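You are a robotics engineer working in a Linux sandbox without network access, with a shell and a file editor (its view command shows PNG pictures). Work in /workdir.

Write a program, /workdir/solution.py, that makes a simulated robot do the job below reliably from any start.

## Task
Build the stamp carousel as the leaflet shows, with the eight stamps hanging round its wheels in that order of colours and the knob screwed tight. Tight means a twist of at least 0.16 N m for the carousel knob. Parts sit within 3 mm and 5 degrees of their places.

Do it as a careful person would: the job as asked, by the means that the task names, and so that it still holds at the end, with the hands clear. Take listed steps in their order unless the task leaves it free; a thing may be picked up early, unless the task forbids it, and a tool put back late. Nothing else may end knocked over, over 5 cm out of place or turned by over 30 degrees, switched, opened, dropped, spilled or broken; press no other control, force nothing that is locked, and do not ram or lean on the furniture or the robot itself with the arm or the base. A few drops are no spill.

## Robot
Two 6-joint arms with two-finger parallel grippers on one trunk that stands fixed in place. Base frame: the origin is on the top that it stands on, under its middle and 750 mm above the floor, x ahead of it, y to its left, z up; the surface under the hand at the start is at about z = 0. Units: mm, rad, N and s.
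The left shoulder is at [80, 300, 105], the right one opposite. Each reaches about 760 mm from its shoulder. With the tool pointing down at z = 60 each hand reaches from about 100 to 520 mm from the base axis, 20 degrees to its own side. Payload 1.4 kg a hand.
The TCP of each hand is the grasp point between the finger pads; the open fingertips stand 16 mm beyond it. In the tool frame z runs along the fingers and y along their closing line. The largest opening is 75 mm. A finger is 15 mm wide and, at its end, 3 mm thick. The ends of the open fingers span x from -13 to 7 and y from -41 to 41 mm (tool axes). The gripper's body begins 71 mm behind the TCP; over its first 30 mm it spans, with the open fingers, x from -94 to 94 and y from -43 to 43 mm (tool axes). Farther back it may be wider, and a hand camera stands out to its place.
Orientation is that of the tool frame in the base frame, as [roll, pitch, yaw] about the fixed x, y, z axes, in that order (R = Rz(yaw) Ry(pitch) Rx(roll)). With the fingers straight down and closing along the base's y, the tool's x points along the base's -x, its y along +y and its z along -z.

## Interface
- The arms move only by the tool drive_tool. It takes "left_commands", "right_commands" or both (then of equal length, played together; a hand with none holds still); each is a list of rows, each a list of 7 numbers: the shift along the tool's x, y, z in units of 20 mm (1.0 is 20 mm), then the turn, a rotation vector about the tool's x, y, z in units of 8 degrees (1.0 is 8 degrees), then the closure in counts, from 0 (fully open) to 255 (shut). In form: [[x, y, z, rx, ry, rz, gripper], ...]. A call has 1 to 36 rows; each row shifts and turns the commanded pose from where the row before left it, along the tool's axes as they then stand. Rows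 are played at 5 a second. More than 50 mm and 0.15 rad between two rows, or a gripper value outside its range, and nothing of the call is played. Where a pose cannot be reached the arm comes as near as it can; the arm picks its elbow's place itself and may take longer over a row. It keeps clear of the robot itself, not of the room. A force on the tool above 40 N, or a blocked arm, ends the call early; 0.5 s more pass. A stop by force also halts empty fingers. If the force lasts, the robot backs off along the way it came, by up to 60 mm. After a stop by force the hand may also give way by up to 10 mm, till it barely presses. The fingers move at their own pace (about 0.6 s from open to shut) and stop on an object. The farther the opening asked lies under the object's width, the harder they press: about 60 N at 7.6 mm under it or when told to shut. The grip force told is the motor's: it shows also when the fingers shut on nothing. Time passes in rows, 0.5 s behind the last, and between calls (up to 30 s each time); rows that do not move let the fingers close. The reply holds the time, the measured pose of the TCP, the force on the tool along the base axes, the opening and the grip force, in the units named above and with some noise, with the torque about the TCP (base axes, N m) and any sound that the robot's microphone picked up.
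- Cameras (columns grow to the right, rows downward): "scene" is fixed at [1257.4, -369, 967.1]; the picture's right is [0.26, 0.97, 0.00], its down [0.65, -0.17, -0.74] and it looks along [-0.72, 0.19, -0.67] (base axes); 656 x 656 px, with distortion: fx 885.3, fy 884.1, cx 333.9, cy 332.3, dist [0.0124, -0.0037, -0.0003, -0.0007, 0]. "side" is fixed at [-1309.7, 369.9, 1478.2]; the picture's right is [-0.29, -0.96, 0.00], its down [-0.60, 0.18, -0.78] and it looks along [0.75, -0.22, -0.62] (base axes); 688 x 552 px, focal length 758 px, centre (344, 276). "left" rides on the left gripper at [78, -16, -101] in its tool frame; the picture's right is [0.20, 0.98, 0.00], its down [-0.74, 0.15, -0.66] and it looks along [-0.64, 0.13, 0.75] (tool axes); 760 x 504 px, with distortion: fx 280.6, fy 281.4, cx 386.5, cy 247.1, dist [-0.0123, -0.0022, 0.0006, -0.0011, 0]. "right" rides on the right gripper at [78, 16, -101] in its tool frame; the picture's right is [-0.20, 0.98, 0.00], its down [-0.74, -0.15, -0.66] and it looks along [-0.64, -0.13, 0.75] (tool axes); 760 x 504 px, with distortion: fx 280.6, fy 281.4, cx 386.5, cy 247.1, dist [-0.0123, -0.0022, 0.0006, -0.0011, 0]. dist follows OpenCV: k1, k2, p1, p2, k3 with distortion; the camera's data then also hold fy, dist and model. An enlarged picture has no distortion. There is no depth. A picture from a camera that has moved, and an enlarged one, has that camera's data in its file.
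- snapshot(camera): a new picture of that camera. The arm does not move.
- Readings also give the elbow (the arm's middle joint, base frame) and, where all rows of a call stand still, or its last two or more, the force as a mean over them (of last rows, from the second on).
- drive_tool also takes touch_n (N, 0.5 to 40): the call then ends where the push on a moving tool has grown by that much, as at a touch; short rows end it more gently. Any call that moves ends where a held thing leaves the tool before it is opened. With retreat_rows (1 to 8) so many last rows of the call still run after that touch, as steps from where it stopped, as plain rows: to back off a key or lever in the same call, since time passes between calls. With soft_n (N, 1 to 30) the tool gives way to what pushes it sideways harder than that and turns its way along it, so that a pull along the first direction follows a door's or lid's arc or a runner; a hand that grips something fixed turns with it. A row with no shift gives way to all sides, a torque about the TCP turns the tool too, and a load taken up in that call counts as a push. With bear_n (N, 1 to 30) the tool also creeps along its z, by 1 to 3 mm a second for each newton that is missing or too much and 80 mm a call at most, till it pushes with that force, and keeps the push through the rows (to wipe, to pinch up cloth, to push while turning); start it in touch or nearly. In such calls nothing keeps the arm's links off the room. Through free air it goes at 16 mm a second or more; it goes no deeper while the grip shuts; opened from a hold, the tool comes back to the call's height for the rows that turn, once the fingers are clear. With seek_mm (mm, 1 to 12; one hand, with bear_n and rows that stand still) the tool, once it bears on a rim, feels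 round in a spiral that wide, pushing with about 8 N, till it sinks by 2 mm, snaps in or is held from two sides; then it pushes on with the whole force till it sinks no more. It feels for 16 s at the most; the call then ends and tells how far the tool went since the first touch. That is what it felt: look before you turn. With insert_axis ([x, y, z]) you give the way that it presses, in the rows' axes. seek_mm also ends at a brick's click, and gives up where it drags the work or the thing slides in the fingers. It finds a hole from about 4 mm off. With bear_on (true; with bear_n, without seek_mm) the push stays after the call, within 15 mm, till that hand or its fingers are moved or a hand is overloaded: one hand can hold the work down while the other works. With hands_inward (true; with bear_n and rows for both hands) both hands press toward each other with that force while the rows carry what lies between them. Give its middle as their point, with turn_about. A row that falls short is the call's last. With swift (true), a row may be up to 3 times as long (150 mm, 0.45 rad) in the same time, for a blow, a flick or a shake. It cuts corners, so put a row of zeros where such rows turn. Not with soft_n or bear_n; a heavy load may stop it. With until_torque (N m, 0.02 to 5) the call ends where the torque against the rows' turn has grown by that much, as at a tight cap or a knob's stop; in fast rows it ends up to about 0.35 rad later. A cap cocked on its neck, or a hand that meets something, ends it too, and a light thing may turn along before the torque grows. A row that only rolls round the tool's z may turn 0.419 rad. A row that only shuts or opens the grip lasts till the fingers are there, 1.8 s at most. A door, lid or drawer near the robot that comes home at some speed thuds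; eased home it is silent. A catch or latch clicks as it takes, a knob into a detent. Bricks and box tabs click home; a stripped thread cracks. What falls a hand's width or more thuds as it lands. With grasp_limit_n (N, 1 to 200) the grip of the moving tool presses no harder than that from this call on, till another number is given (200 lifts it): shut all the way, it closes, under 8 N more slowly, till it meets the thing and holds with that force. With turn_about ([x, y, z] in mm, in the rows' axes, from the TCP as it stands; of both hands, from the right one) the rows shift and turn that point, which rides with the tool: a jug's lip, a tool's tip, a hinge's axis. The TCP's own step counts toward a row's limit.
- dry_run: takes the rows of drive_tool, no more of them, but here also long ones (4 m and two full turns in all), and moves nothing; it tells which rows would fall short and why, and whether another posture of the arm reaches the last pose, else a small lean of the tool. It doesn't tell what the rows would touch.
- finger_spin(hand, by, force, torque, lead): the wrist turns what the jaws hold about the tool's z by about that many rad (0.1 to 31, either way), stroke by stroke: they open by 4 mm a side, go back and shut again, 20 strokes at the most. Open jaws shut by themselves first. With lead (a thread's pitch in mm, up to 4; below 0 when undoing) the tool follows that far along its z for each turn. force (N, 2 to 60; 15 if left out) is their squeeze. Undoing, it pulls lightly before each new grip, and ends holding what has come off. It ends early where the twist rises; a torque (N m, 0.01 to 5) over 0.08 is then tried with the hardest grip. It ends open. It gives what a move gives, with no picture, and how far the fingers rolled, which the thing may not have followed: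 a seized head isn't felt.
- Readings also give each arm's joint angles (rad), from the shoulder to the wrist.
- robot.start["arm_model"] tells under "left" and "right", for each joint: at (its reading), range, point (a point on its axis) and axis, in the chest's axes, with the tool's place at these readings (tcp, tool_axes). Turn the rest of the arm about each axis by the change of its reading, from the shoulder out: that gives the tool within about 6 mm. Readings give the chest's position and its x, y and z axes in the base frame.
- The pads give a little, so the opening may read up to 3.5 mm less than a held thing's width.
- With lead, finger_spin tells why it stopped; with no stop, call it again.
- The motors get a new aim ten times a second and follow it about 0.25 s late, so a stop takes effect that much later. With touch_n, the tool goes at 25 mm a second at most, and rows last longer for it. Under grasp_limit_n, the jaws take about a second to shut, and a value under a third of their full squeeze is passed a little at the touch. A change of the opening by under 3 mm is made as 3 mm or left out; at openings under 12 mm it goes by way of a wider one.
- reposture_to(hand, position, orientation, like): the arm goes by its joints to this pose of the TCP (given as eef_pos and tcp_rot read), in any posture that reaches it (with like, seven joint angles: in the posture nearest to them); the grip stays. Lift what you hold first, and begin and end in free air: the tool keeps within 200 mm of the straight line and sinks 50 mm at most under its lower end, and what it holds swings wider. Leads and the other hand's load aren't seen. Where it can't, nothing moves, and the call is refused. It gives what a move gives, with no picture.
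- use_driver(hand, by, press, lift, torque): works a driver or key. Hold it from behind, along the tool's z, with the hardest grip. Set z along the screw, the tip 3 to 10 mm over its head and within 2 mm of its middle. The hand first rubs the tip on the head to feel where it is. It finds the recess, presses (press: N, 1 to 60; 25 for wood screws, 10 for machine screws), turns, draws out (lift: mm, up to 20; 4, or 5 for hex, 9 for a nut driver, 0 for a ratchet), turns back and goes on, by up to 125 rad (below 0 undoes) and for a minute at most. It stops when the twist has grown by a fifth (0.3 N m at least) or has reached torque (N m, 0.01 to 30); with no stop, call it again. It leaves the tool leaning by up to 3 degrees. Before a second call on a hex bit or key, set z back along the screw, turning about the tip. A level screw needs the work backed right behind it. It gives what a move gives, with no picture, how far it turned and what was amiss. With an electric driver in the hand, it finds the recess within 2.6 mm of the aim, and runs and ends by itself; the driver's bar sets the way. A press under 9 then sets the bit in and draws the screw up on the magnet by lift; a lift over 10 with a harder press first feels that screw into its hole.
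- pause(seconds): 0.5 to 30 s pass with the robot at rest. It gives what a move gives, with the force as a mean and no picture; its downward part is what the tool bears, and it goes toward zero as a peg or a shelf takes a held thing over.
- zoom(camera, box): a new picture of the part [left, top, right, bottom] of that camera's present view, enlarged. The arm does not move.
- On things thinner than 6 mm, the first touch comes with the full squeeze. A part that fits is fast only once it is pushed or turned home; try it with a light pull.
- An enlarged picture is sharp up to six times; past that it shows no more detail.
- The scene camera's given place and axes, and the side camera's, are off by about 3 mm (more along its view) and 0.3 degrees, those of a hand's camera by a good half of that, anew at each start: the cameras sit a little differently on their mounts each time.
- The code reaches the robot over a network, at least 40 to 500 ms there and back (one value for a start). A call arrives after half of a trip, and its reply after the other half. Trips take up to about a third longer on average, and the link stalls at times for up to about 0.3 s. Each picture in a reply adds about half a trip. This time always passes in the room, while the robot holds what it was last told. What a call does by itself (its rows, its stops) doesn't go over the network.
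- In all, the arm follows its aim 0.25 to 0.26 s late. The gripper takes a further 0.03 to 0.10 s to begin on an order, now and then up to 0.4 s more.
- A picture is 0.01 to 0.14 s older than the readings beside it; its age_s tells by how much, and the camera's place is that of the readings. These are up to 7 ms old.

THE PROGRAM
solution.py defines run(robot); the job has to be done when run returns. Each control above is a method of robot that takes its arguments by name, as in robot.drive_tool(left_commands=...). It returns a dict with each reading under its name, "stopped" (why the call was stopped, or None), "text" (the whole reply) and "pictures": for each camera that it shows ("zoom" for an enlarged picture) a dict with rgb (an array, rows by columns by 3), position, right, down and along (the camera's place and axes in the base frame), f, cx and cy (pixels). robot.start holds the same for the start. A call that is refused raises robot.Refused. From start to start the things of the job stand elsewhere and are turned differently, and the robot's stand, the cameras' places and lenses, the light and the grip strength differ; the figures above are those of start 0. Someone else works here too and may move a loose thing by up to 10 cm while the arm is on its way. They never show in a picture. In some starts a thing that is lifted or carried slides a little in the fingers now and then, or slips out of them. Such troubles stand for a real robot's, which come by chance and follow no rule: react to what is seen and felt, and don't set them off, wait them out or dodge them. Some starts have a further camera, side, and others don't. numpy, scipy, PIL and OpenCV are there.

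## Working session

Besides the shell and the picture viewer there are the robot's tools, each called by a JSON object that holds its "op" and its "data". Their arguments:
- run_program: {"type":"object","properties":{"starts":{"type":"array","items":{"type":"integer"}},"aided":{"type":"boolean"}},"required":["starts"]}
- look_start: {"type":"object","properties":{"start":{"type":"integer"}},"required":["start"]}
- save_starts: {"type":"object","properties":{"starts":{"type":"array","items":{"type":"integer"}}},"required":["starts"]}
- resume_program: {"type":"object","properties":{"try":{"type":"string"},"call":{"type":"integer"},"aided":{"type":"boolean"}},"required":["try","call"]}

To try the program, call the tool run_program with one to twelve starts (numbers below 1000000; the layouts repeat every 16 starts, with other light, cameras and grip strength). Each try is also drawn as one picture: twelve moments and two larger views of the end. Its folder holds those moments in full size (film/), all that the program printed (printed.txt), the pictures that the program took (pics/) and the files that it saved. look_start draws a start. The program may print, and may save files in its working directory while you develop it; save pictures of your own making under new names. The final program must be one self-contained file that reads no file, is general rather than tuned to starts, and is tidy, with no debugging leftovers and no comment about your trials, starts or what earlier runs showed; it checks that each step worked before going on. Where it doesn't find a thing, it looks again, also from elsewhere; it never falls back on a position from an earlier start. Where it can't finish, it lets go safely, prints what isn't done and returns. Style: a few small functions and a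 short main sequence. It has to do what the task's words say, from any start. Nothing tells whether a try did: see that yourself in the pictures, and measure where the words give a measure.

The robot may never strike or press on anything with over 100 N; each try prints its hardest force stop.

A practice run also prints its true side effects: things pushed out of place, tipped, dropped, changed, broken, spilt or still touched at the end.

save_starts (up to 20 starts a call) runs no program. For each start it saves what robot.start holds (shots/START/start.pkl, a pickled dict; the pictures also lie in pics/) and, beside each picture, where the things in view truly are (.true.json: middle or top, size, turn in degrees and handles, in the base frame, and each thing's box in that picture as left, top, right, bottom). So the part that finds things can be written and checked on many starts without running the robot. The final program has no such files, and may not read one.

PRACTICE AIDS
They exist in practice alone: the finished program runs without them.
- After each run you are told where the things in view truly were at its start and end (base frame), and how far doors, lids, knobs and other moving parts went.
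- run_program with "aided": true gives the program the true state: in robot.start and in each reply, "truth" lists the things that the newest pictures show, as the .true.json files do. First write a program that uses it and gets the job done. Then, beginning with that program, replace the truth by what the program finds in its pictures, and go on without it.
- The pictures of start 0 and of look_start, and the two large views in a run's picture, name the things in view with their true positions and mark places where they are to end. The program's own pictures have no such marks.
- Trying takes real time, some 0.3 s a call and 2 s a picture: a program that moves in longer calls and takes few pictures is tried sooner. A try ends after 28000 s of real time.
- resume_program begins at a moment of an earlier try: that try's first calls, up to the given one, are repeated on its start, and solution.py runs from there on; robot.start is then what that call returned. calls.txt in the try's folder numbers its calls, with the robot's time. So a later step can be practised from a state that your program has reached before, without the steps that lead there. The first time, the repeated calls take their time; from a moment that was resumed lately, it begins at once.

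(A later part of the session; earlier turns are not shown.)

```bash
cd /workdir && cat src/85_knob.py src/90_main.py src/99_debug.py; cat dev/off.py dev/r_knob.py dev/sum.sh
```

```text
# ---------------------------------------------------------------- the knob

KNOB_CAUGHT, KNOB_SEATED = 178.7, 172.5     # its heights when the thread has just taken it, and when it is home
TIGHT = 0.25                                # N m; with a margin for the torque reading


def catch_thread(cell, arm, place):
    """Sets the knob on the rod and turns it with a light push, each time a little aside, till it sinks onto the thread."""
    turn = turn_at(arm, place)

    def over(height, twirl, aside=0):
        return shifted(spun(place.at(ROD_TOP + height), turn + twirl * place.twirl), aside) @ inv(arm.held.pose)

    def sunk(reach=1.5):
        measure(cell, arm, place.at(ROD_TOP)[:3, 3], reach)
        debug("over the thread", apply(inv(place.at(ROD_TOP)), arm.load()[0].at(0)), (inv(place.at(0)) @ arm.load()[0].pose)[:2, 2] / DEG, arm.reply[arm.name + "_ft_force"])  # DEBUG
        *aside, height = apply(inv(place.seat()), arm.load()[0].at(0))
        return height < 1 and norm(aside) < 2

    travel(cell, arm, arm.joints(over(25, 0)))
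    with arm.way_out(over(25, 0)):
        sunk(4)
        for attempt in range(10):
            aside = 0.4 * np.sqrt(attempt) * level(2.4 * attempt)
            arm.creep(over(5, 0), step=8, tolerance=3)
            for height in (4, 2):
                arm.creep(over(height, 1, aside), tolerance=0.6)
                sunk()
            for step, twirl in enumerate(np.linspace(0.9, -1, 12), 1):
                arm.glide(over(KNOB_CAUGHT - ROD_TOP, twirl, aside), np.array([0.8, 0.8, 0.2]))
                if step % 3 == 0 and sunk():
                    return replace(let_go(arm), pose=place.seat())
        raise Trouble("the knob does not take the thread")


def widest_stroke(cell, knob):
    """The grasps, 10 degrees apart, along the widest clockwise stroke that an arm can make round the knob."""
    strokes = []
    for arm, tilt in product(cell.arms, np.arange(25, 51, 5) * DEG):
        space = Space(cell, arm, [knob, cell.built[0]], (arm.other.perch, OPEN))
        facing = bearing(knob.at(0) - shoulder_axis(arm.side)) - bearing(knob.pose[:, 0])
        grasps = [Grasp(arm, KNOB.holds[0], tilt, facing - turn) for turn in np.arange(-90, 91, 10) * DEG]
        for free, run in groupby(grasps, lambda g: space.cost([(g.pose(knob), g.opening(), None)]) < 25):
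            run = list(run)
            if free and np.isfinite(space.cost([(backed(run[len(run) // 2].pose(knob), 50), OPEN, None)])):
                strokes.append(run)
    if not strokes:
        raise Trouble("the knob is out of reach")
    return max(strokes, key=lambda run: len(run) - 8 * run[0].tilt)


def wind(arm, knob, grasps, gain=0.6):
    """Takes the hand round the knob through the grasps, pressing down a little; yields the torque against each step."""
    for grasp in grasps:
        arm.glide(shifted(grasp.pose(knob), -Z), np.array([gain, gain, 0.3]))
        yield arm.reply[arm.name + "_ft_torque"][2]


def knob_height(cell, arm, knob):
    """Looks how far down the rod the knob has got."""
    rod = OnRod(cell, 0)
    height = apply(inv(rod.seat()), measure(cell, arm, knob.middle(), 1.5, [knob])[0].at(0))[2]
    knob.pose = rod.at(height)
    return height


def turn_home(cell, stroke, knob):
    """Makes strokes till two in a row meet the twist that is asked for; squeezes harder where the fingers only slip."""
    arm, squeeze, tight, heights = stroke[0].arm, SQUEEZE, 0, []
    friction = list(wind(arm, knob, stroke[1:]))
    for count in range(500 // len(stroke)):
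        list(wind(arm, knob, stroke[-3::-4]))
        arm.creep(stroke[0].pose(knob), tolerance=1)
        if count % 3 == 0 or tight:
            heights.append(knob_height(cell, arm, knob))
            debug("knob height", count, heights[-1], squeeze, tight)  # DEBUG
            if tight and heights[-1] > KNOB_SEATED + 2.5:
                raise Trouble("the knob is stiff before it is home")
            if tight == 2:
                return
            if len(heights) > 2 and heights[-1] > heights[-3] - 0.5:
                squeeze = min(squeeze + 10, 55)
        arm.grip(0, squeeze)
        twists = (torque - idle for torque, idle in zip(wind(arm, knob, stroke[1:]), friction))
        twists = (debug("     twist", t) or t for t in twists)  # DEBUG
        tight = tight + 1 if any(t >= TIGHT for t in twists) else 0
        arm.grip(stroke[0].opening())
    raise Trouble("the knob does not get tight")


def screw_down(cell):
    """Brings the open fingers round the knob, turns it home and takes the hand away."""
    knob, = cell.fitted(KNOB.name)
    stroke = widest_stroke(cell, knob)
    arm, middle = stroke[0].arm, len(stroke) // 2
    debug("stroke", arm.name, stroke[0].tilt / DEG, len(stroke))  # DEBUG
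    arm.opening = stroke[0].opening()
    travel(cell, arm, arm.joints(backed(stroke[middle].pose(knob), 50)))
    measure(cell, arm, knob.middle(), 4)
    exits = stroke[middle].pose(knob), arm.goal
    with arm.way_out(*exits, opening=arm.opening):
        arm.creep(stroke[middle].pose(knob), step=10, tolerance=1.5)
        list(wind(arm, knob, stroke[middle::-3] + stroke[:1]))
        turn_home(cell, stroke, knob)
    list(wind(arm, knob, stroke[:middle:2] + [stroke[middle]]))
    arm.glide(backed(arm.goal, 50))
    travel(cell, arm, arm.perch)
    straighten(cell)
# ---------------------------------------------------------------- the job

# The leaflet's two tiers: the height at which the tube stands, the wheel, and its stamps counter-clockwise from above.
TIERS = ((18, LARGE_WHEEL, ("red", "blue", "green", "yellow", "black")), (95, SMALL_WHEEL, ("orange", "white", "purple")))


def slots_for(cell, wheel, names):
    """Gives the stamps, in their order, the slots in which they are easiest to hang."""
    slots = [InSlot(cell, wheel, k) for k in range(len(names))]

    def cost(stamp, slot):
        crowded = copy(cell)
        crowded.built = cell.built + [Part(STAMP, other.seat()) for other in slots if other is not slot]
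        return (plan_for(crowded, stamp, InSlot(crowded, wheel, slot.slot)) or [1000])[0]

    return min((dict(zip(names, slots[k:] + slots[:k])) for k in range(len(names))),
               key=lambda given: sum(cost(p, given[p.name]) for p in cell.loose if p.name in given))


def fit_part(cell, places, put):
    """Brings one part to the place under its name, and sees that it stays there."""
    arm = cell.holder() or fetch(cell, places)
    place = places[arm.held.name]
    if arm.grasp.hold != arm.held.shape.holds[0]:
        arm = hand_over(cell, arm, place)
    part = put(cell, arm, place)
    cell.built.append(part)
    arm.glide(backed(arm.goal, 55))
    doubtful = misplaced(cell, arm, [part])
    travel(cell, arm, arm.perch)
    if doubtful and misplaced(cell, arm, [part]):
        raise Trouble(f"{part.name}: not to be seen in its place")
    straighten(cell)
    save_state(cell, f"{len(cell.built):02d}")  # DEBUG


def build(cell):
    """Takes those of the leaflet's steps that are still to be done."""
    for tier, (base, wheel, names) in enumerate(TIERS):
        if len(cell.fitted(TUBE.name)) == tier:
            fit_part(cell, {TUBE.name: OnRod(cell, base)}, thread)
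        if not cell.fitted(wheel.name):
            fit_part(cell, {wheel.name: OnRod(cell, base + TUBE.height)}, thread)
        if names[0] not in cell.slots:
            cell.slots |= slots_for(cell, *cell.fitted(wheel.name), names)
        while empty := {name: cell.slots[name] for name in names if not cell.fitted(name)}:
            fit_part(cell, empty, hang)
    if not cell.fitted(KNOB.name):
        fit_part(cell, {KNOB.name: OnRod(cell, KNOB_CAUGHT, twirl=18 * DEG)}, catch_thread)
    screw_down(cell)


def withdraw(cell):
    """Takes the arms back to their perches."""
    for arm in sorted(cell.arms, key=lambda arm: -abs(arm.aim - arm.perch).max()):
        if not arm.held:
            arm.grip(max(arm.opening, 40))
        travel(cell, arm, arm.perch)


def recover(cell, afresh):
    """After trouble: looks again at everything. A held part is kept, unless it has to be taken afresh."""
    withdraw(cell)
    find_carousel(cell)
    if arm := cell.holder():
        if look_at_load(cell, arm, 5) > 0.45 and not afresh:
            return
        put_down(cell, arm)
    doubtful = misplaced(cell, cell.arms[1], cell.built[1:])
    cell.built = [part for part in cell.built if part not in doubtful]
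    survey(cell)
    for part in doubtful:
        if sum(p.name == part.name for p in cell.built + cell.loose) < (2 if part.shape is TUBE else 1):
            cell.built.append(part)


def persist(cell):
    """Builds the carousel, and tries again after trouble till one step has failed too often."""
    failures = Counter()
    while True:
        try:
            if failures:
                recover(cell, failures[len(cell.built)] % 2 == 0)
            return build(cell)
        except Trouble as trouble:
            print("Trouble:", trouble)
            debug("TROUBLE", trouble, cell.arms[0].robot.calls)  # DEBUG
            save_state(cell, f"trouble{sum(failures.values())}")  # DEBUG
            failures[len(cell.built)] += 1
            if failures[len(cell.built)] > 3:
                raise


def give_up(cell, reason):
    """Lets go of what is held, takes the arms away and tells what is not done."""
    missing = Counter([TUBE.name, TUBE.name, LARGE_WHEEL.name, SMALL_WHEEL.name, *COLOURS, KNOB.name])
    missing -= Counter(part.name for part in cell.built)
    print(f"Not done ({reason}). Not fitted: {', '.join(missing.elements()) or 'nothing'}. The knob may not be tight.")
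    with suppress(Trouble):
        if cell.holder():
            put_down(cell, cell.holder())
        withdraw(cell)


def run(robot):
    robot = Counted(robot)  # DEBUG
    cell = Cell(robot)
    try:
        survey(cell, get_bearings(cell))
        save_state(cell, "01")  # DEBUG
        persist(cell)
        for arm in cell.arms: misplaced(cell, arm, cell.built[1:])  # DEBUG
        print("The carousel is built and its knob is tight.")
    except (Trouble, robot.Refused) as reason:
        give_up(cell, reason)
import pickle, time, os
np.set_printoptions(precision=2, suppress=True, linewidth=170)
_LOG = []


def debug(*a, quiet=False):
    with open("debug.txt", "a") as f:
        print(*[round(float(x), 2) if isinstance(x, (float, np.floating)) else x for x in a], file=f)


def draw(view, parts, name=None, in_front=(), im=None, col=(255, 0, 255)):
    if im is None:
        im = view.rgb[..., ::-1].copy()
        im[~view.mask] = im[~view.mask] * 0.8 + [40, 0, 0]
    for part in parts:
        for u in view.px(view.outline(part, [*parts, *in_front], 5)[0]) if part else ():
            cv2.circle(im, tuple(int(x * 16) for x in u), 12, col, -1, cv2.LINE_AA, 4)
    if name:
        os.makedirs("dbg", exist_ok=True)
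        _LOG.append(name)
        cv2.imwrite(f"dbg/{len(_LOG):03d}_{name.replace(' ', '_')}.jpg", im)
    return im


def near_foot(reply):
    """The truth of what is on or near the carousel."""
    ts = reply.get("truth") or []
    foot = [t for t in ts if "foot" in t["name"]]
    return " ".join(f"{t['name'].split()[0]}{[int(v) for v in t['centre']]}t{t.get('tilt')}y{t['yaw']:.0f}" for t in ts if foot and norm(np.subtract(t["centre"], foot[0]["centre"])[:2]) < 110 and "board" not in t["name"])


class Counted:
    """The robot, with its calls counted and its newest truth kept."""

    def __init__(self, robot, first=0):
        self.robot, self.start, self.calls, self.last = robot, robot.start, first, robot.start
        self.Refused = robot.Refused

    def __getattr__(self, name):
        def call(**kw):
            self.calls += 1
            reply = getattr(self.robot, name)(**kw)
            if reply.get("pictures"):
                self.last = reply
            if name == "drive_tool":
                for line in reply["text"].splitlines():
                    if "sound" in line or "heard" in line or "microphone" in line:
                        debug("SOUND", self.calls, line)
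            return reply
        return call


def save_state(cell, tag):
    robot = cell.arms[0].robot
    shapes = {id(globals()[n]): n for n in ("FOOT", "TUBE", "STAMP", "KNOB", "LARGE_WHEEL", "SMALL_WHEEL")}
    enc = lambda p: p and (shapes[id(p.shape)], p.pose, p.name, p.colour)
    arms = [{**{k: v for k, v in vars(a).items() if k not in ("robot", "other", "held", "grasp", "reply", "lens")}, "held": enc(a.held),
             "lens": {k: v for k, v in a.lens.items() if k != "rgb"},
             "grasp": a.grasp and (a.grasp.hold, a.grasp.tilt, a.grasp.turn)} for a in cell.arms]
    pickle.dump((arms, [enc(p) for p in cell.built], [enc(p) for p in cell.loose], cell.visited, [enc(p) for p in cell.taken], {n: (s.wheel.name, s.slot) for n, s in cell.slots.items()}), open(f"state_{tag}.pkl", "wb"))
    debug("=== state", tag, "call", getattr(robot, "calls", None), "time", cell.arms[0].reply["time"], cell.arms[1].reply["time"], "real", round(time.time() - _T0))


def load_state(robot, path):
    arms, built, loose, visited, *more = pickle.load(open(path, "rb"))
    dec = lambda e: e and Part(globals()[e[0]], e[1], e[2] or globals()[e[0]].name, e[3])
    cell = Cell.__new__(Cell)
    cell.arms, cell.built, cell.loose, cell.visited = [Arm.__new__(Arm) for a in arms], [dec(e) for e in built], [dec(e) for e in loose], visited
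    cell.taken, cell.survey_turns = [dec(e) for e in more[0]] if more else [], cycle((0.2, -0.2, 0.1, -0.1, 0))
    cell.slots = {n: InSlot(cell, cell.fitted(w)[0], k) for n, (w, k) in more[1].items()} if more else {}
    for a, d, o in zip(cell.arms, arms, cell.arms[::-1]):
        a.lead = np.zeros(6)
        vars(a).update(d, robot=robot, other=o, held=dec(d["held"]), grasp=d["grasp"] and Grasp(a, *d["grasp"]), reply={"time": 0})
    return cell


_T0 = time.time()
import sys,glob,json,os
os.environ['OMP_NUM_THREADS']=os.environ['OPENBLAS_NUM_THREADS']='1'
for f in sorted(glob.glob('/workdir/src/*.py')): exec(compile(open(f).read(),f,'exec'))
cv2.setNumThreads(1)
NAMES=dict(void='black',draft='yellow',checked='green',shipped='blue',urgent='red',export='purple',received='white',filed='orange')
def true_parts(things):
    out=[]
    for t in things:
        n=t['name']; sh={'carousel foot':FOOT,'spacer tube':TUBE,'large stamp wheel':LARGE_WHEEL,'small stamp wheel':SMALL_WHEEL,'carousel knob':KNOB}.get(n,STAMP if n.endswith('stamp') else None)
        if sh is None: continue
        R=rot((t['yaw']-90*bool(sh.slots))*DEG*Z)@rot(-t['tilt']*DEG*X)
        out.append(Part(sh,frame(R,t['centre']-R[:,2]*sh.height/2),NAMES.get(n.split()[0],sh.name)))
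    return out
def layout(s):
    th={}
    for f in glob.glob(f'/workdir/shots/{s%16}/pics/*.true.json'):
        for t in json.load(open(f))['things']: th[(t['name'],tuple(t['centre']))]=t
    return true_parts(th.values())
class Fake:
    def __init__(s,st): s.start=st
    def drive_tool(s,**k): return s.start
    def zoom(s,camera,box): return {'pictures':{'zoom':s.start['pictures'][camera]}}
def load(run):
    st,log=pickle.load(open(run+'/log.pkl','rb'))
    for e in log: e['pic']['rgb']=cv2.imdecode(e['pic']['rgb'],1)
    arms={n:Arm(Fake(st),n) for n in SIDES}
    arms['left'].other,arms['right'].other=arms['right'],arms['left']
    return arms,log
def view_of(arms,e):
    for a,q in zip(arms.values(),e['qs']): a.q=q
    a=arms[e['arm']]; return a.view(e['pic'])
def sheet(ims,cols,w,out='/tmp/m.jpg'):
    ims=[cv2.resize(i,(w,int(i.shape[0]*w/i.shape[1])),interpolation=cv2.INTER_AREA) for i in ims]; h=max(i.shape[0] for i in ims)
    S=np.zeros((h*-(-len(ims)//cols),w*cols,3),np.uint8)
    for k,i in enumerate(ims): S[k//cols*h:k//cols*h+i.shape[0],k%cols*w:k%cols*w+w]=i
    cv2.imwrite(out,S,[1,88])
def debug(*a,**k): pass
def calibrated(run):
    arms,log=load(run); obs=pickle.load(open('/workdir/dev/feet2.pkl','rb'))[run]
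    place=calibrate(list(arms.values()),[(arms[n],qs[n=='right'],p) for n,qs,p,s in obs if s>.7])
    P=layout(int(run.split('start')[1])); F=[p for p in P if p.shape is FOOT][0]
    d=place-F.pose[:3,3]
    return [view_of(arms,e) for e in log if e['tag']=='survey'],[p.moved(frame(p=d)) for p in P]
RUNS=[r[:-8] for r in sorted(glob.glob('../runs/01[12]*/log.pkl'))]
def crop(v,p,parts=(),size=150,w=60):
    im=draw(v,list(parts)); u=v.px(p.middle()); r=w*v.f/v.depth(p.middle()); k=size/2/r
    return cv2.warpAffine(im,np.array([[-k,0,size/2+k*u[0]],[0,-k,size/2+k*u[1]]]),(size,size))
class Replay:
    """Hands out the saved zoom pictures of a run from a call on."""
    def __init__(s,run,call):
        s.last={}; zs=[int(l.split()[0]) for l in open(run+'/calls.txt') if l.strip().endswith('zoom')]
        fs=sorted(glob.glob(run+'/pics/*_zoom.png'),key=lambda f:int(os.path.basename(f).split('_')[0]))
        s.files=[f[:-4] for z,f in zip(zs[-len(fs):],fs) if z>=call]
    def zoom(s,camera,box):
        f=s.files.pop(0)
        p=json.load(open(f+'.json')); p['rgb']=cv2.imread(f+'.png')[...,::-1].copy(); return {'pictures':{'zoom':p}}
def state_calls(run):
    return {l.split()[2]:int(l.split()[4]) for l in open(run+'/debug.txt') if l.startswith('=== state')}
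def run(robot):
    robot = Counted(robot, 720)
    cell = load_state(robot, "/workdir/runs/021_start4/state_knob.pkl")
    cell.slots = {n: InSlot(cell, cell.built[2], 0) for n in COLOURS}
    persist(cell)
    for arm in cell.arms: misplaced(cell, arm, cell.built[1:])
    save_state(cell, "end")
#!/bin/bash
# sum.sh 036 : one line per start
for d in /workdir/runs/$1_*; do echo -n "$(basename $d) "; grep "^=== state\|^plan\|stopped\|SOUND\|STUCK\|TROUBLE" $d/debug.txt | awk '/^=== state/{c=$5; r=$NF; next} /^plan/{ if ($2=="large"||$2=="small") {printf "%s(%s) ",$2,substr($5,1,1)} else {printf "%s%s(%s) ",$2,(($5=="(59,"||$5=="(45,"||$5=="(16,")?"":"*"),substr($4,1,1)}; next} {printf "[%s] ", substr($0,1,110)} END{print "calls",c,"real",r}'; done
```

```bash
cd /workdir && dev/sum.sh 036 | cut -c1-700; ls runs/036_start44; du -sh runs; df -h /workdir | tail -1
```

```text
036_start16 tube(r) [SOUND 108 heard: thud] large(r) yellow(r) blue(l) green(r) red(r) black*(l) tube(l) small(r) orange(l) white(r) purple(r) knob(r) calls 761 real 2865
036_start17 calls  real 
036_start21 calls  real 
036_start22 calls  real 
036_start23 calls  real 
036_start24 calls  real 
036_start26 tube(l) large(l) green(l) red(r) yellow(l) black(l) blue*(l) [stopped left [ 0.16  0.16  1.25 -1.24  0.3   0.13] ['time: 587.9', "left hand out of reach, approached as far ] [stopped left [ 0.45  0.33  2.01 -2.27  0.19  0.39] ['time: 589.0', "left hand out of reach, approached as far ] [stopped left [ 0.53  0.45  3.08 -3.58  0.17  0.47] ['time: 590.0', "left hand out of reach, approached as far ] [stopped left [ 0.51  0.39  2.83 -3.26  0.18  0.45] ['time: 591.0', "left hand out of reach, approached as far ] [stopped left [ 0.51  0.35  2.83 -3.28  0.18  0.45] ['time: 592.0', "left hand out of reach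, approached as far ] [stopped left [ 0.51  0.35  2.83 -3.28  0.18  0.45] ['time: 59
036_start27 tube(l) [STUCK on the rod] [stopped left [-0.01  0.6  -0.21 -0.24  0.    0.01] ['time: 188.5', "left joints allow a turn about the tool's ] [TROUBLE the left arm was stopped: the part slipped out of its fingers 106] calls 106 real 976
036_start3 calls  real 
036_start30 tube(r) [SOUND 103 heard: thud] large(r) yellow(l) blue(r) red(r) green(r) black*(l) tube(r) small(r) purple(r) white(r) orange*(l) knob(r) calls 751 real 2968
036_start31 calls  real 
036_start44 tube(r) large(l) red(r) blue(r) black(r) yellow(l) green*(r) [TROUBLE a part is not where it was 411] [SOUND 448 heard: thud] [stopped left [ -4.05  12.83   2.07 -17.12   3.92   2.55] ['time: 805.8', "left joints allow a turn about the t] [TROUBLE the left arm was stopped: the part slipped out of its fingers 448] calls 448 real 1888
dbg
debug.txt
pics
printed.txt
solution.py
state_01.pkl
state_02.pkl
state_03.pkl
state_04.pkl
state_05.pkl
state_06.pkl
state_07.pkl
state_trouble0.pkl
state_trouble1.pkl
3.0G	runs
/dev/vda        252G  4.8G   77G   6% /
```

```bash
cd /workdir && grep -v "crept\|route\|truth\|candidates" runs/036_start44/debug.txt | cut -c1-220 | head -120
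```

```text
first sight [np.float64(0.911504424778761), np.float64(0.90625)]
calibrated [330.61  -0.13] [0.09] [-0.    0.21 -0.26 -6.69 -0.2   0.2 ] [-0.    0.3  -0.2   0.06  0.   -0.  ]
calibrated [328.12   0.26] [0.65 0.58] [-0.    0.2  -0.25 -6.53  0.1   0.66] [ 0.    0.3  -0.2   0.06  0.    0.  ]
calibrated [336.92   5.46] [0.89 0.85 0.41] [-0.    0.28 -0.3  -6.65 -1.39 -0.91] [ 0.    0.3  -0.2   0.06 -0.    0.  ]
calibrated [334.75   3.1 ] [1.23 0.72 0.89 0.81] [-0.    0.39 -0.36 -6.57 -0.99 -0.48] [-0.    0.3  -0.2   0.06  0.   -0.  ]
calibrated [335.03   2.81] [1.32 0.68 0.7  0.79 1.19] [-0.    0.53 -0.36 -6.64 -1.02 -0.4 ] [-0.    0.3  -0.2   0.06  0.   -0.  ]
calibrated [337.93   6.77] [1.37 0.65 0.51 0.89 1.15 0.42] [ 0.12  0.47 -0.35 -6.59 -1.06 -0.48] [ 0.08  0.29 -0.24  2.82 -0.17 -0.16]
calibrated [335.16   9.36] [1.4  0.61 0.49 0.88 1.15 1.29 1.14] [ 0.03  0.44 -0.4  -6.49 -1.06 -0.54] [-0.04  0.57 -0.34  2.25 -0.71 -1.18]
calibrated [335.83   7.32] [1.37 0.63 0.53 0.87 1.16 2.04 1.22 1.17] [ 0.05  0.47 -0.38 -6.55 -1.05 -0.5 ] [-0.    0.52 -0.44  2.66 -0.77 -0.65]
calibrated [335.84   7.55] [1.38 0.63 0.52 0.87 1.16 2.22 1.13 0.96 1.02] [ 0.05  0.46 -0.38 -6.54 -1.05 -0.5 ] [-0.    0.65 -0.42  2.55 -0.75 -0.74]
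calibrated [335.7    8.05] [1.62 0.55 0.3  1.37 0.94 2.29 1.05 1.2  1.4  0.98 1.37 0.88 0.82] [-0.01  0.35 -0.06 -6.63 -1.26 -0.57] [-0.05  0.71 -0.31  2.58 -0.87 -0.05]
found large wheel [397.72 185.25  15.59] [-0.  0.  1.] 0.96
found small wheel [ 404.28 -220.08   17.01] [ 0. -0.  1.] 0.97
found white [ 193.55 -168.93   40.74] [0. 0. 1.] 0.91
found orange [268.95 162.8   41.9 ] [0. 0. 1.] 0.9
found red [ 259.07 -167.99   40.69] [0. 0. 1.] 0.86
found blue [202.7  163.7   41.92] [ 0. -0.  1.] 0.86
found yellow [250.61 252.34  41.46] [-0. -0.  1.] 0.86
found purple [ 257.46 -235.87   41.26] [ 0. -0.  1.] 0.83
found green [ 447.05 -397.25   16.02] [-0.25 -0.97  0.01] 0.8
found black [204.8  225.71  38.59] [-0. -0.  1.] 0.72
found tube [ 227.57 -299.82   34.75] [0. 0. 1.] 0.99
found tube [195.64 274.08  34.79] [0. 0. 1.] 0.84
found knob [ 383.67 -384.46   14.49] [0. 0. 1.] 1.0
=== state 01 call 64 time 84.0 136.4 real 905
plan tube 15.73 right (45, 18, (0, 0, 8)) 30.0
spot right [1.] [-0.16  3.15  2.62] in hand [  9.9    2.25 102.9 ] [0.   0.44 0.87]
spot right [1.] [-0.54  0.92  0.17] in hand [ 8.58 -0.41 54.11] [0.   0.   0.91]
spot right [1.] [ 0.51 -0.07  0.06] in hand [ 8.08  0.45 23.14] [0.  0.  0.9]
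gripped right 16.5 18 22.2 off [-1.67  0.85 -0.81]
load right 0.99 [-0.32  0.64  0.28] [-0.13  0.37 -0.02]
measure right [0.91 0.92 0.96 0.8 ] [-0.2 -0.8 -1.5  0.7  0.4  0. ] [ 0.2 -0.5 -0.1 -0.5 -0.   0. ] [  3.    6.9 -10.    2.   -0.9  -0. ]
over the rod [ 1.6   0.51 26.87] [-0.51  0.94]
measure right [0.92 0.92 0.98 0.53] [ 1.9 -1.7  0.5  0.1 -0.2 -0. ] [-0.  -0.3 -1.3 -0.2 -0.   0. ] [  1.3   8.6 -10.9   1.9  -0.8  -0. ]
over the rod [-1.72  0.47  2.13] [0.41 0.79]
measure right [0.92 0.89 0.99 0.64] [-0.1 -0.2 -0.2  0.   0.   0. ] [ 0.1 -0.6 -0.2 -0.2 -0.2  0. ] [  1.4   8.7 -10.7   1.9  -0.8  -0. ]
over the rod [-0.01 -1.16  3.66] [0.17 0.83]
measure right [0.91 0.9  0.99 0.55] [-0.8  0.7  0.5  0.1 -0.  -0. ] [ 0.3 -0.4 -0.5 -0.1 -0.2 -0. ] [  2.2   8.1 -11.4   1.7  -0.8  -0. ]
over the rod [ 0.79 -1.19 -6.71] [0.12 0.31]
measure right [0.85 0.89 0.   0.  ] [ 1.5  0.1 -3.   0.  -0.1 -0. ] [ 2.  12.7 -7.5  1.8 -0.6 -0. ]
   CHECK tube 0.86 0.93 [-0.    0.38 -1.06] [0.06 0.6  0.  ]
=== state 02 call 110 time 84.0 227.9 real 1014
plan large wheel 15.42 left (17, 24, (0, 0, 8)) 30.0
spot left [0.91] [-3.05  1.07  4.55] in hand [ 3.12 -1.43 89.02] [0.83 0.  ]
spot left [0.93] [-0.74 -1.48 -0.35] in hand [ 2.35  0.2  46.75] [0.88 0.  ]
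spot left [0.9] [-0.09 -0.27 -0.01] in hand [ 2.51  0.09 14.21] [0.89 0.  ]
gripped left 23.8 24 25.3 off [-0.01 -1.27  0.12]
load left 0.89 [-0.3  -0.3   0.87] [ 0.15 -0.14  0.03]
measure left [0.78 0.9  0.86 0.91] [-0.3  0.  -1.3 -0.   0.1 -1.9] [-3.1  2.4  2.5 -0.5  0.1 -0. ] [ 3.8 -3.1 -4.2  0.5  0.9  0.4]
over the rod [-2.69 -0.84 14.81] [ 1.51 -2.03]
measure left [0.69 0.9  0.84 0.92] [-0.7 -0.5  0.6  0.1 -0.1  0.1] [-0.6 -0.2  0.2 -0.   0.  -0. ] [ 4.4 -2.8 -4.2  0.5  0.9  0.4]
over the rod [-0.44  0.34  4.14] [ 1.31 -1.3 ]
measure left [0.56 0.91 0.86 0.92] [-1.  -0.6  0.4  0.1 -0.1  0.1] [-0.4  0.1 -0.  -0.1  0.  -0. ] [ 4.9 -2.8 -4.1  0.5  0.9  0.4]
over the rod [-0.52 -0.43 -8.21] [ 1.43 -1.45]
measure left [0.91 0.91 0.   0.  ] [0.53] [ 0.1  0.5 -0.3  0.1 -0.2  0. ] [ 1.9 -3.4 -4.3  0.4  1.   0.5]
   CHECK large wheel 0.92 0.97 [-0.02 -0.05 -0.03] [ 0.05 -0.06  0.05]
=== state 03 call 150 time 289.7 227.9 real 1106
plan red 17.68 right (59, 24, (0, 0, 8)) 30.0
spot right [0.94] [ 0.99 -1.5   1.2 ] in hand [ 10.64  -2.49 109.36] [0.97 0.96 0.94]
spot right [0.89] [-0.85  1.24  0.3 ] in hand [11.57  2.63 61.56] [0.96 0.93 0.95]
spot right [0.91] [ 0.22 -0.26  0.85] in hand [13.31  0.28 29.75] [0.95 0.95 0.9 ]
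gripped right 22.8 24 21.9 off [1.02 0.07 0.32]
load right 0.91 [ 0.06  0.76 -0.36] [-0.55 -0.49  0.64]
measure right [0.82 0.84 0.89 0.72] [0.65] [ 0.1 -0.5 -0.3  0.  -0.3  0.1] [0.3 0.3 0.2 0.8 0.4 0. ] [  2.9  11.9 -11.1   1.9  -0.6  -0.4]
before the slot [52.72 -1.51 13.7 ]
measure right [0.83 0.85 0.9  0.66] [0.] [ 0.  -0.4 -0.  -0.4 -0.2  0.1] [-0.2 -0.1  0.3  0.1  0.   0. ] [  3.1  11.9 -11.5   1.8  -0.7  -0.3]
before the slot [29.67  0.89  7.86]
measure right [0.87 0.82 0.9  0.43] [0.69] [ 0.1 -1.  -0.3 -0.3 -0.6  0.2] [ 0.3 -0.2  0.2  0.  -0.1  0. ] [  4.   10.5 -13.    1.7  -0.8  -0.4]
in the slot 0.25 -0.43 7.25 [-0.46  0.14 -0.27]
measure right [0.9  0.79 0.   0.  ] [-0.35] [ 1.9 -2.  -0.3  0.1  0.  -0. ] [  3.3  12.3 -13.2   1.6  -0.9  -0.1]
   CHECK red 0.96 0.63 [-0.37 -0.72  0.63] [-0.19  0.09  0.1 ]
=== state 04 call 200 time 289.7 388.4 real 1290
plan blue 17.89 right (59, 24, (0, 0, 8)) 50.0
spot right [0.82] [-0.82 -1.25  6.86] in hand [ 16.4    2.57 100.06] [0.87 0.85 0.76 1.  ]
spot right [0.83] [ 2.14 -0.89  0.57] in hand [16.23 -2.28 55.19] [0.84 0.78 0.75 0.94]
spot right [0.81] [-1.82  0.66  0.03] in hand [18.99  2.38 23.53] [0.79 0.67 0.73 0.94]
gripped right 22.8 24 24.2 off [ 2.34 -0.2   0.75]
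load right 0.84 [-0.13  0.5   0.19] [-0.13 -1.1   0.17]
measure right [0.84 0.8  0.82 0.54] [-0.  -1.5  0.5  0.  -0.7  0.3] [0.06] [-2.8  1.1 -0.3  0.7  0.4  0. ] [ 2.  10.2 -9.7  1.8 -0.5 -0.5]
before the slot [53.63 -0.52 17.03]
measure right [0.82 0.79 0.83 0.61] [-0.1 -0.4 -0.5 -0.  -0.2  0.1] [0.] [ 0.   0.1  0.6  0.1 -0.1  0. ] [  4.4   8.7 -11.5   1.6  -0.6  -0.3]
before the slot [29.58 -0.14  7.4 ]
measure right [0.85 0.79 0.8  0.62] [ 0.3 -0.1 -0.5 -0.4 -0.2  0.1] [0.09] [ 0.3  0.2  0.5  0.  -0.1  0. ] [  4.3   8.6 -12.1   1.5  -0.6  -0.5]
in the slot 0.25 -0.39 5.97 [-0.3   0.3   0.57]
measure right [0.88 0.82 0.   0.  ] [-0.4] [ 2.3 -2.3 -0.1  0.6  0.2  0. ] [  2.3  11.3 -12.5   1.5  -0.4  -0.4]
   CHECK blue 0.9 0.75 [ 0.24  0.34 -0.17] [ 0.62  0.13 -0.01]
=== state 05 call 259 time 440.0 486.9 real 1426
plan black 17.15 right (59, 24, (0, 0, 8)) 50.0
spot right [0.83] [-0.64 -0.55 -0.31] in hand [ 16.51   2.98 104.24] [0.84 0.86 1.  ]
spot right [0.82] [ 2.06 -1.35  0.31] in hand [18.53 -1.97 55.54] [0.82 0.84 0.94]
spot right [0.83] [ 0.25 -0.05  0.59] in hand [18.47  0.28 23.76] [0.81 0.76 0.91]
gripped right 22.8 24 23.2 off [ 1.4  -0.36  0.69]
load right 0.84 [-0.18  0.38 -0.01] [-0.02 -0.44 -0.13]
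measure right [0.75 0.8  0.87 0.61] [ 0.4  0.1 -0.4 -0.1  0.   0.1] [-0.18] [2.  2.6 3.3 1.3 0.8 0. ] [ -1.2  10.  -15.1   1.8  -0.4  -0.3]
before the slot [53.48  1.87 11.57]
measure right [0.78 0.79 0.81 0.68] [ 0.4 -0.5 -0.1 -0.1 -0.1 -0. ] [0.26] [-1.5  0.9  0.4  0.  -0.1  0. ] [  0.   10.3 -14.8   1.9  -0.3  -0.5]
before the slot [27.9   0.71  8.45]
measure right [0.75 0.8  0.82 0.7 ] [-0.1 -0.7 -0.2 -0.2 -0.3  0.1] [0.05] [ 0.6 -1.  -0.6  0.  -0.1 -0. ] [ -0.   10.9 -14.5   1.8  -0.4  -0.3]
in the slot 0.74 0.28 6.44 [-0.17  1.01  1.25]
measure right [0.81 0.   0.   0.  ] [-1.03] [-0.9 -1.2  0.3 -0.3 -0.4 -0. ] [0. 0. 0. 0. 0. 0.]
   CHECK black 0.91 0.11 [0.47 0.5  0.1 ] [-1.14 -0.63  0.14]
=== state 06 call 317 time 534.8 583.3 real 1564
plan yellow 16.29 left (59, 24, (0, 0, 8)) 40.0
spot left [0.93] [-1.89 -0.76 -8.73] in hand [ 25.75  -0.04 116.69] [0.93 1.  ]
spot left [0.92] [ 0.57 -0.71  1.55] in hand [11.64 -1.91 57.89] [0.82 1.  ]
spot left [0.83] [ 0.2  -0.63  0.81] in hand [13.67 -1.28 25.98] [0.79 1.  ]
gripped left 23.0 24 23.4 off [2.14 0.43 1.25]
load left 0.85 [0.25 0.3  0.14] [-0.49 -0.5   0.99]
measure left [0.72 0.83 0.84 0.84] [ 0.1 -1.   0.4 -0.4  0.1  0.1] [-0.86] [-3.7 -0.9  2.  -0.1 -0.4 -0. ] [ 3.2 -0.  -3.4  0.5  1.   0.7]
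before the slot [52.04 -0.79 14.06]
measure left [0.75 0.83 0.86 0.88] [-0.9  0.   0.8  0.   0.  -0.1] [0.25] [ 1.4  1.   0.  -0.2 -0.   0. ] [ 2.  -0.8 -3.6  0.6  1.   0.5]
before the slot [30.36  2.98  8.29]
measure left [0.73 0.85 0.84 0.8 ] [-0.8  0.   0.8  0.2  0.1 -0.1] [-0.07] [-1.1 -0.5  0.1 -0.1  0.  -0. ] [ 3.  -0.2 -4.   0.7  0.9  0.5]
in the slot 0.96 0.25 6.93 [ 1.55 -0.15  0.27]
measure left [0.76 0.84 0.   0.  ] [0.31] [ 1.7  1.7 -0.9 -0.2  0.   0. ] [ 1.5 -1.3 -3.5  0.7  1.   0.4]
   CHECK yellow 0.9 0.94 [-0.2   0.47  0.23] [ 0.47 -1.02  0.06]
=== state 07 call 379 time 674.7 583.3 real 1689
plan green 43.12 right (28, 9, (0, 0, 11)) 100.0
spot right [0.91 0.42] [ 5.76  0.15 -3.72] in hand [-5.4   5.55 97.04] [1.]
spot right [0.85] [-0.01  0.62 -0.53] in hand [-5.48 -0.45 44.04] [0.99]
```

```bash
cd /workdir && grep -v "crept\|route\|truth\|candidates" runs/036_start44/debug.txt | cut -c1-330 | tail -n +120; ls runs/036_start44/pics | head -20; ls runs/036_start44/pics | wc -l; cat runs/036_start44/pics/$(ls runs/036_start44/pics | grep zoom.json | head -1); ls dev
```

```text
spot right [0.85] [-0.01  0.62 -0.53] in hand [-5.48 -0.45 44.04] [0.99]
spot right [0.83] [0.16 0.41 0.34] in hand [-6.16 -0.84 12.19] [0.95]
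gripped right 7.8 9 35.3 off [ 0.86 -0.38  0.41]
load right 0.75 [-0.82  0.62  0.79] [-0.15 -0.17  0.13]
load right 0.78 [-0.05 -0.    0.06] [ 0.   -0.01  0.01]
spot left [0.75] [15.23 16.99 -4.67] in hand [23.73 23.6  96.65] [0.29]
spot left [0.2] [ 2.68  0.37 -8.51] in hand [25.15  5.33 60.69] [0.44 0.64]
TROUBLE a part is not where it was 411
=== state trouble0 call 411 time 736.7 724.1 real 1776
carousel [0 0 0] 0.71
measure left [0.49 0.79 0.   0.  ] [-3.79] [  4.2  11.2 -10.2   1.4  -0.5  -0. ] [ -1.6 -11.6   9.5  -1.    0.8   0.3]
load right 0.78 [ 0.09  0.28 -0.29] [-0.1  -0.31 -0.63]
load right 0.76 [-0.02 -0.02  0.1 ] [ 0.    0.14 -0.04]
spot left [0.76] [ 0.55  6.53 -8.17] in hand [ 27.98   1.58 101.99] [0.06]
spot left [0.79] [-1.88 -1.28  0.23] in hand [16.59 -1.12 54.85] [0.25]
spot left [0.73] [-0.76 -0.8   1.69] in hand [16.64  1.57 24.19] [0.14]
gripped left 23.0 24 23.7 off [-0.25  0.16  0.18]
load left 0.76 [ 0.92 -0.15  1.03] [ 0.14  0.32 -0.41]
SOUND 448 heard: thud
stopped left [ -4.05  12.83   2.07 -17.12   3.92   2.55] ['time: 805.8', "left joints allow a turn about the tool's z of: [1.396, -2.793]", 'heard: thud', 'stopped in row 23 (left hand): the held thing left the tool; the commanded pose is now the measured one']
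TROUBLE the left arm was stopped: the part slipped out of its fingers 448
=== state trouble1 call 448 time 805.8 798.0 real 1888
carousel [  0 -12   0] 0.74
measure left [0.74 0.81 0.   0.  ] [-0.16] [ -0.4  10.7 -11.    2.2  -0.4   0. ] [ -0.6 -10.7   8.1  -2.    1.    0.4]
measure right [0.8  0.76 0.   0.  ] [0.33] [ -0.8 -10.7  -3.1   0.3   0.6  -0. ] [ 1.3 11.8 -5.7  2.1 -1.  -0.2]
   CHECK tube 0.94 0.59 [-0.86 -0.61 -0.39] [-0.35  0.39  0.  ]
   CHECK large wheel 0.93 0.89 [-0.49 -0.2   0.13] [-0.18  0.23 -0.19]
   CHECK red 0.95 0.72 [-0.74 -1.13  0.78] [ 0.02 -0.36 -0.19]
   CHECK blue 0.94 0.94 [ 0.11 -0.83  0.35] [ 0.3  -0.55 -0.19]
   CHECK black 0.94 0.79 [-0.9  -0.72  0.84] [-0.8  -0.76 -0.18]
   CHECK yellow 0.9 0.85 [-0.51  0.06  0.36] [ 0.18 -1.13 -0.2 ]
000_left.json
000_left.png
000_right.json
000_right.png
000_scene.json
000_scene.png
000_side.json
000_side.png
002_zoom.json
002_zoom.png
004_zoom.json
004_zoom.png
007_zoom.json
007_zoom.png
010_zoom.json
010_zoom.png
012_zoom.json
012_zoom.png
015_zoom.json
015_zoom.png
322
{"position": [320.8, 280.6, 221.3], "right": [-0.2052, 0.9787, -0.0041], "down": [0.7437, 0.1587, 0.6493], "along": [0.6362, 0.1302, -0.7604], "f": 264.9, "cx": 384.7, "cy": 247.9, "age_s": 0.024}__pycache__
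base.py
c1.py
c2.py
c3.py
cams.pkl
collect.py
dbg
e1.py
e2.py
ed.py
f1.py
feet.pkl
feet2.pkl
g1.py
g2.py
k0.py
k1.py
k2.py
k3.py
k4.py
k5.py
k6.py
k7.py
k8.py
k9.py
kin.py
m1.py
main1.py
mont.py
off.py
p1.py
p10.py
p11.py
p2.py
p3.py
p4.py
p5.py
p6.py
p7.py
p8.py
p9.py
r_knob.py
sum.sh
sv.py
t1.py
t10.py
t11.py
t12.py
t13.py
t14.py
t15.py
t2.py
t3.py
t4.py
t5.py
t6.py
t7.py
t8.py
t9.py
v0.py
vis.py
```

```bash
cd /workdir && ls runs/036_start44/ && head -5 runs/036_start44/printed.txt | cut -c1-300; ls runs/036_start30; head -20 runs/036_start30/calls.txt; cat dev/kin.py | head -60
```

```text
dbg
debug.txt
pics
printed.txt
solution.py
state_01.pkl
state_02.pkl
state_03.pkl
state_04.pkl
state_05.pkl
state_06.pkl
state_07.pkl
state_trouble0.pkl
state_trouble1.pkl
Trouble: a part is not where it was
Trouble: the left arm was stopped: the part slipped out of its fingers
calls.txt
dbg
debug.txt
film
film.png
pics
printed.txt
solution.py
state_01.pkl
state_02.pkl
state_03.pkl
state_04.pkl
state_05.pkl
state_06.pkl
state_07.pkl
state_08.pkl
state_09.pkl
state_10.pkl
state_11.pkl
state_12.pkl
state_13.pkl
state_14.pkl
1 0.9 s drive_tool
2 1.3 s zoom
3 2.5 s drive_tool
4 2.8 s zoom
5 6.5 s drive_tool
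6 6.8 s zoom
7 12.1 s drive_tool
8 12.5 s zoom
9 15.4 s drive_tool
10 15.8 s zoom
11 18.8 s drive_tool
12 19.1 s zoom
13 23.8 s drive_tool
14 24.1 s zoom
15 27.2 s drive_tool
16 27.6 s zoom
17 30.8 s drive_tool
18 32.4 s drive_tool
19 32.8 s zoom
20 36.8 s drive_tool
import numpy as np
from scipy.spatial.transform import Rotation as Ro
SIDE={'left':1,'right':-1}
T0=np.array([[0,0,1.],[0,1,0],[-1,0,0]])
LO=np.array([-2.58,-1.536,0.035,-1.536,-1.536,-2.059]); HI=np.array([2.58,2.059,3.054,1.536,1.536,2.059])
def rot(v): return Ro.from_rotvec(v).as_matrix()
def Rz(a): return rot([0,0,a])
def Ry(a): return rot([0,a,0])
def Rx(a): return rot([a,0,0])
def joints(hand,a):
    m=-SIDE[hand]
    return np.array([m*a[0],a[1],a[3],a[4],m*(a[5]-np.pi/2),m*a[6]])
def fk(hand,q,full=False):
    R=Rz(q[0]); b=np.array([60,300*SIDE[hand],105.])
    s=b+R@[20,0,0]; R=R@Ry(q[1]); e=s+R@[0,0,264]
    R=R@Ry(q[2]-np.pi/2); w=e+R@[245,0,60]
    R=R@Ry(q[3]); w2=w+R@[74,0,0]
    R=R@Rz(-q[4])@Rx(q[5])@T0
    p=w2+R@[44,0,166.3]
    return (p,R,[s,e,w,w2]) if full else (p,R)
def ik(hand,p,R):
    w2=np.asarray(p)-R@[44,0,166.3]-[60,300*SIDE[hand],105.]
    q0=np.arctan2(w2[1],w2[0])
    M=Rz(-q0)@R@T0.T
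    pitch=np.arctan2(-M[2,0],M[0,0]); q4=-np.arcsin(M[1,0]); q5=np.arctan2(-M[1,2],M[1,1])
    if pitch<-2: pitch+=2*np.pi
    r=np.hypot(w2[0],w2[1])-20-74*np.cos(pitch); z=w2[2]+74*np.sin(pitch)
    L=np.hypot(245,60); D=np.hypot(r,z)
    c=(D*D-264**2-L*L)/(2*264*L)
    if abs(c)>1: return None
    g=np.arccos(c)
    q1=np.arctan2(r,z)-np.arctan2(L*np.sin(g),264+L*np.cos(g))
    q2=g+np.arctan2(60,245)
    return np.array([q0,q1,q2,pitch-q1-q2+np.pi/2,q4,q5])
def margin(q): return -9 if q is None else min((q-LO).min(),(HI-q).min())
def pose(r,h): return np.array(r[h+'_eef_pos'],float),Ro.from_euler('xyz',r[h+'_tcp_rot']).as_matrix()
def tool(heading,tilt,lean=0,roll=0):
    return Rz(heading)@Ry(np.pi/2-tilt)@Rz(lean)@Rx(roll)@T0
if __name__=='__main__':
    import pickle
    np.set_printoptions(precision=3,suppress=True)
    for s in (0,10):
        d=pickle.load(open(f'../shots/{s}/start.pkl','rb'))
        for h in SIDE:
            q=joints(h,d[h+'_joint angles']); p,R=fk(h,q); p2,R2=pose(d,h)
            print(p-p2,Ro.from_matrix(R@R2.T).as_rotvec(),ik(h,p2,R2)-q)
    # max height by radial distance & tilt
    for tilt in (-45,-30,-15,0,5,10,15,20,30,45,60,90):
        row=[]
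        for r in range(100,750,50):
            zs=[z for z in range(0,500,5) if margin(ik('right',[60+r,-300,z],tool(0,np.radians(tilt))))>0]
            row.append(f'{zs[0]:3d}-{zs[-1]:3d}' if zs else '   -   ')
        print(f'{tilt:4d}',' '.join(row))
    print('r   ',' '.join(f'{r:7d}' for r in range(100,750,50)))
    for r in (250,300,350,375,400,425):
        best=[]
        for roll in range(-115,116,23):
            zs=[z for z in range(0,500,1) if margin(ik('right',[60+r,-300,z],tool(0,0,0,np.radians(roll))))>0]
            best.append(zs[-1] if zs else 0)
        print(r,best)
```

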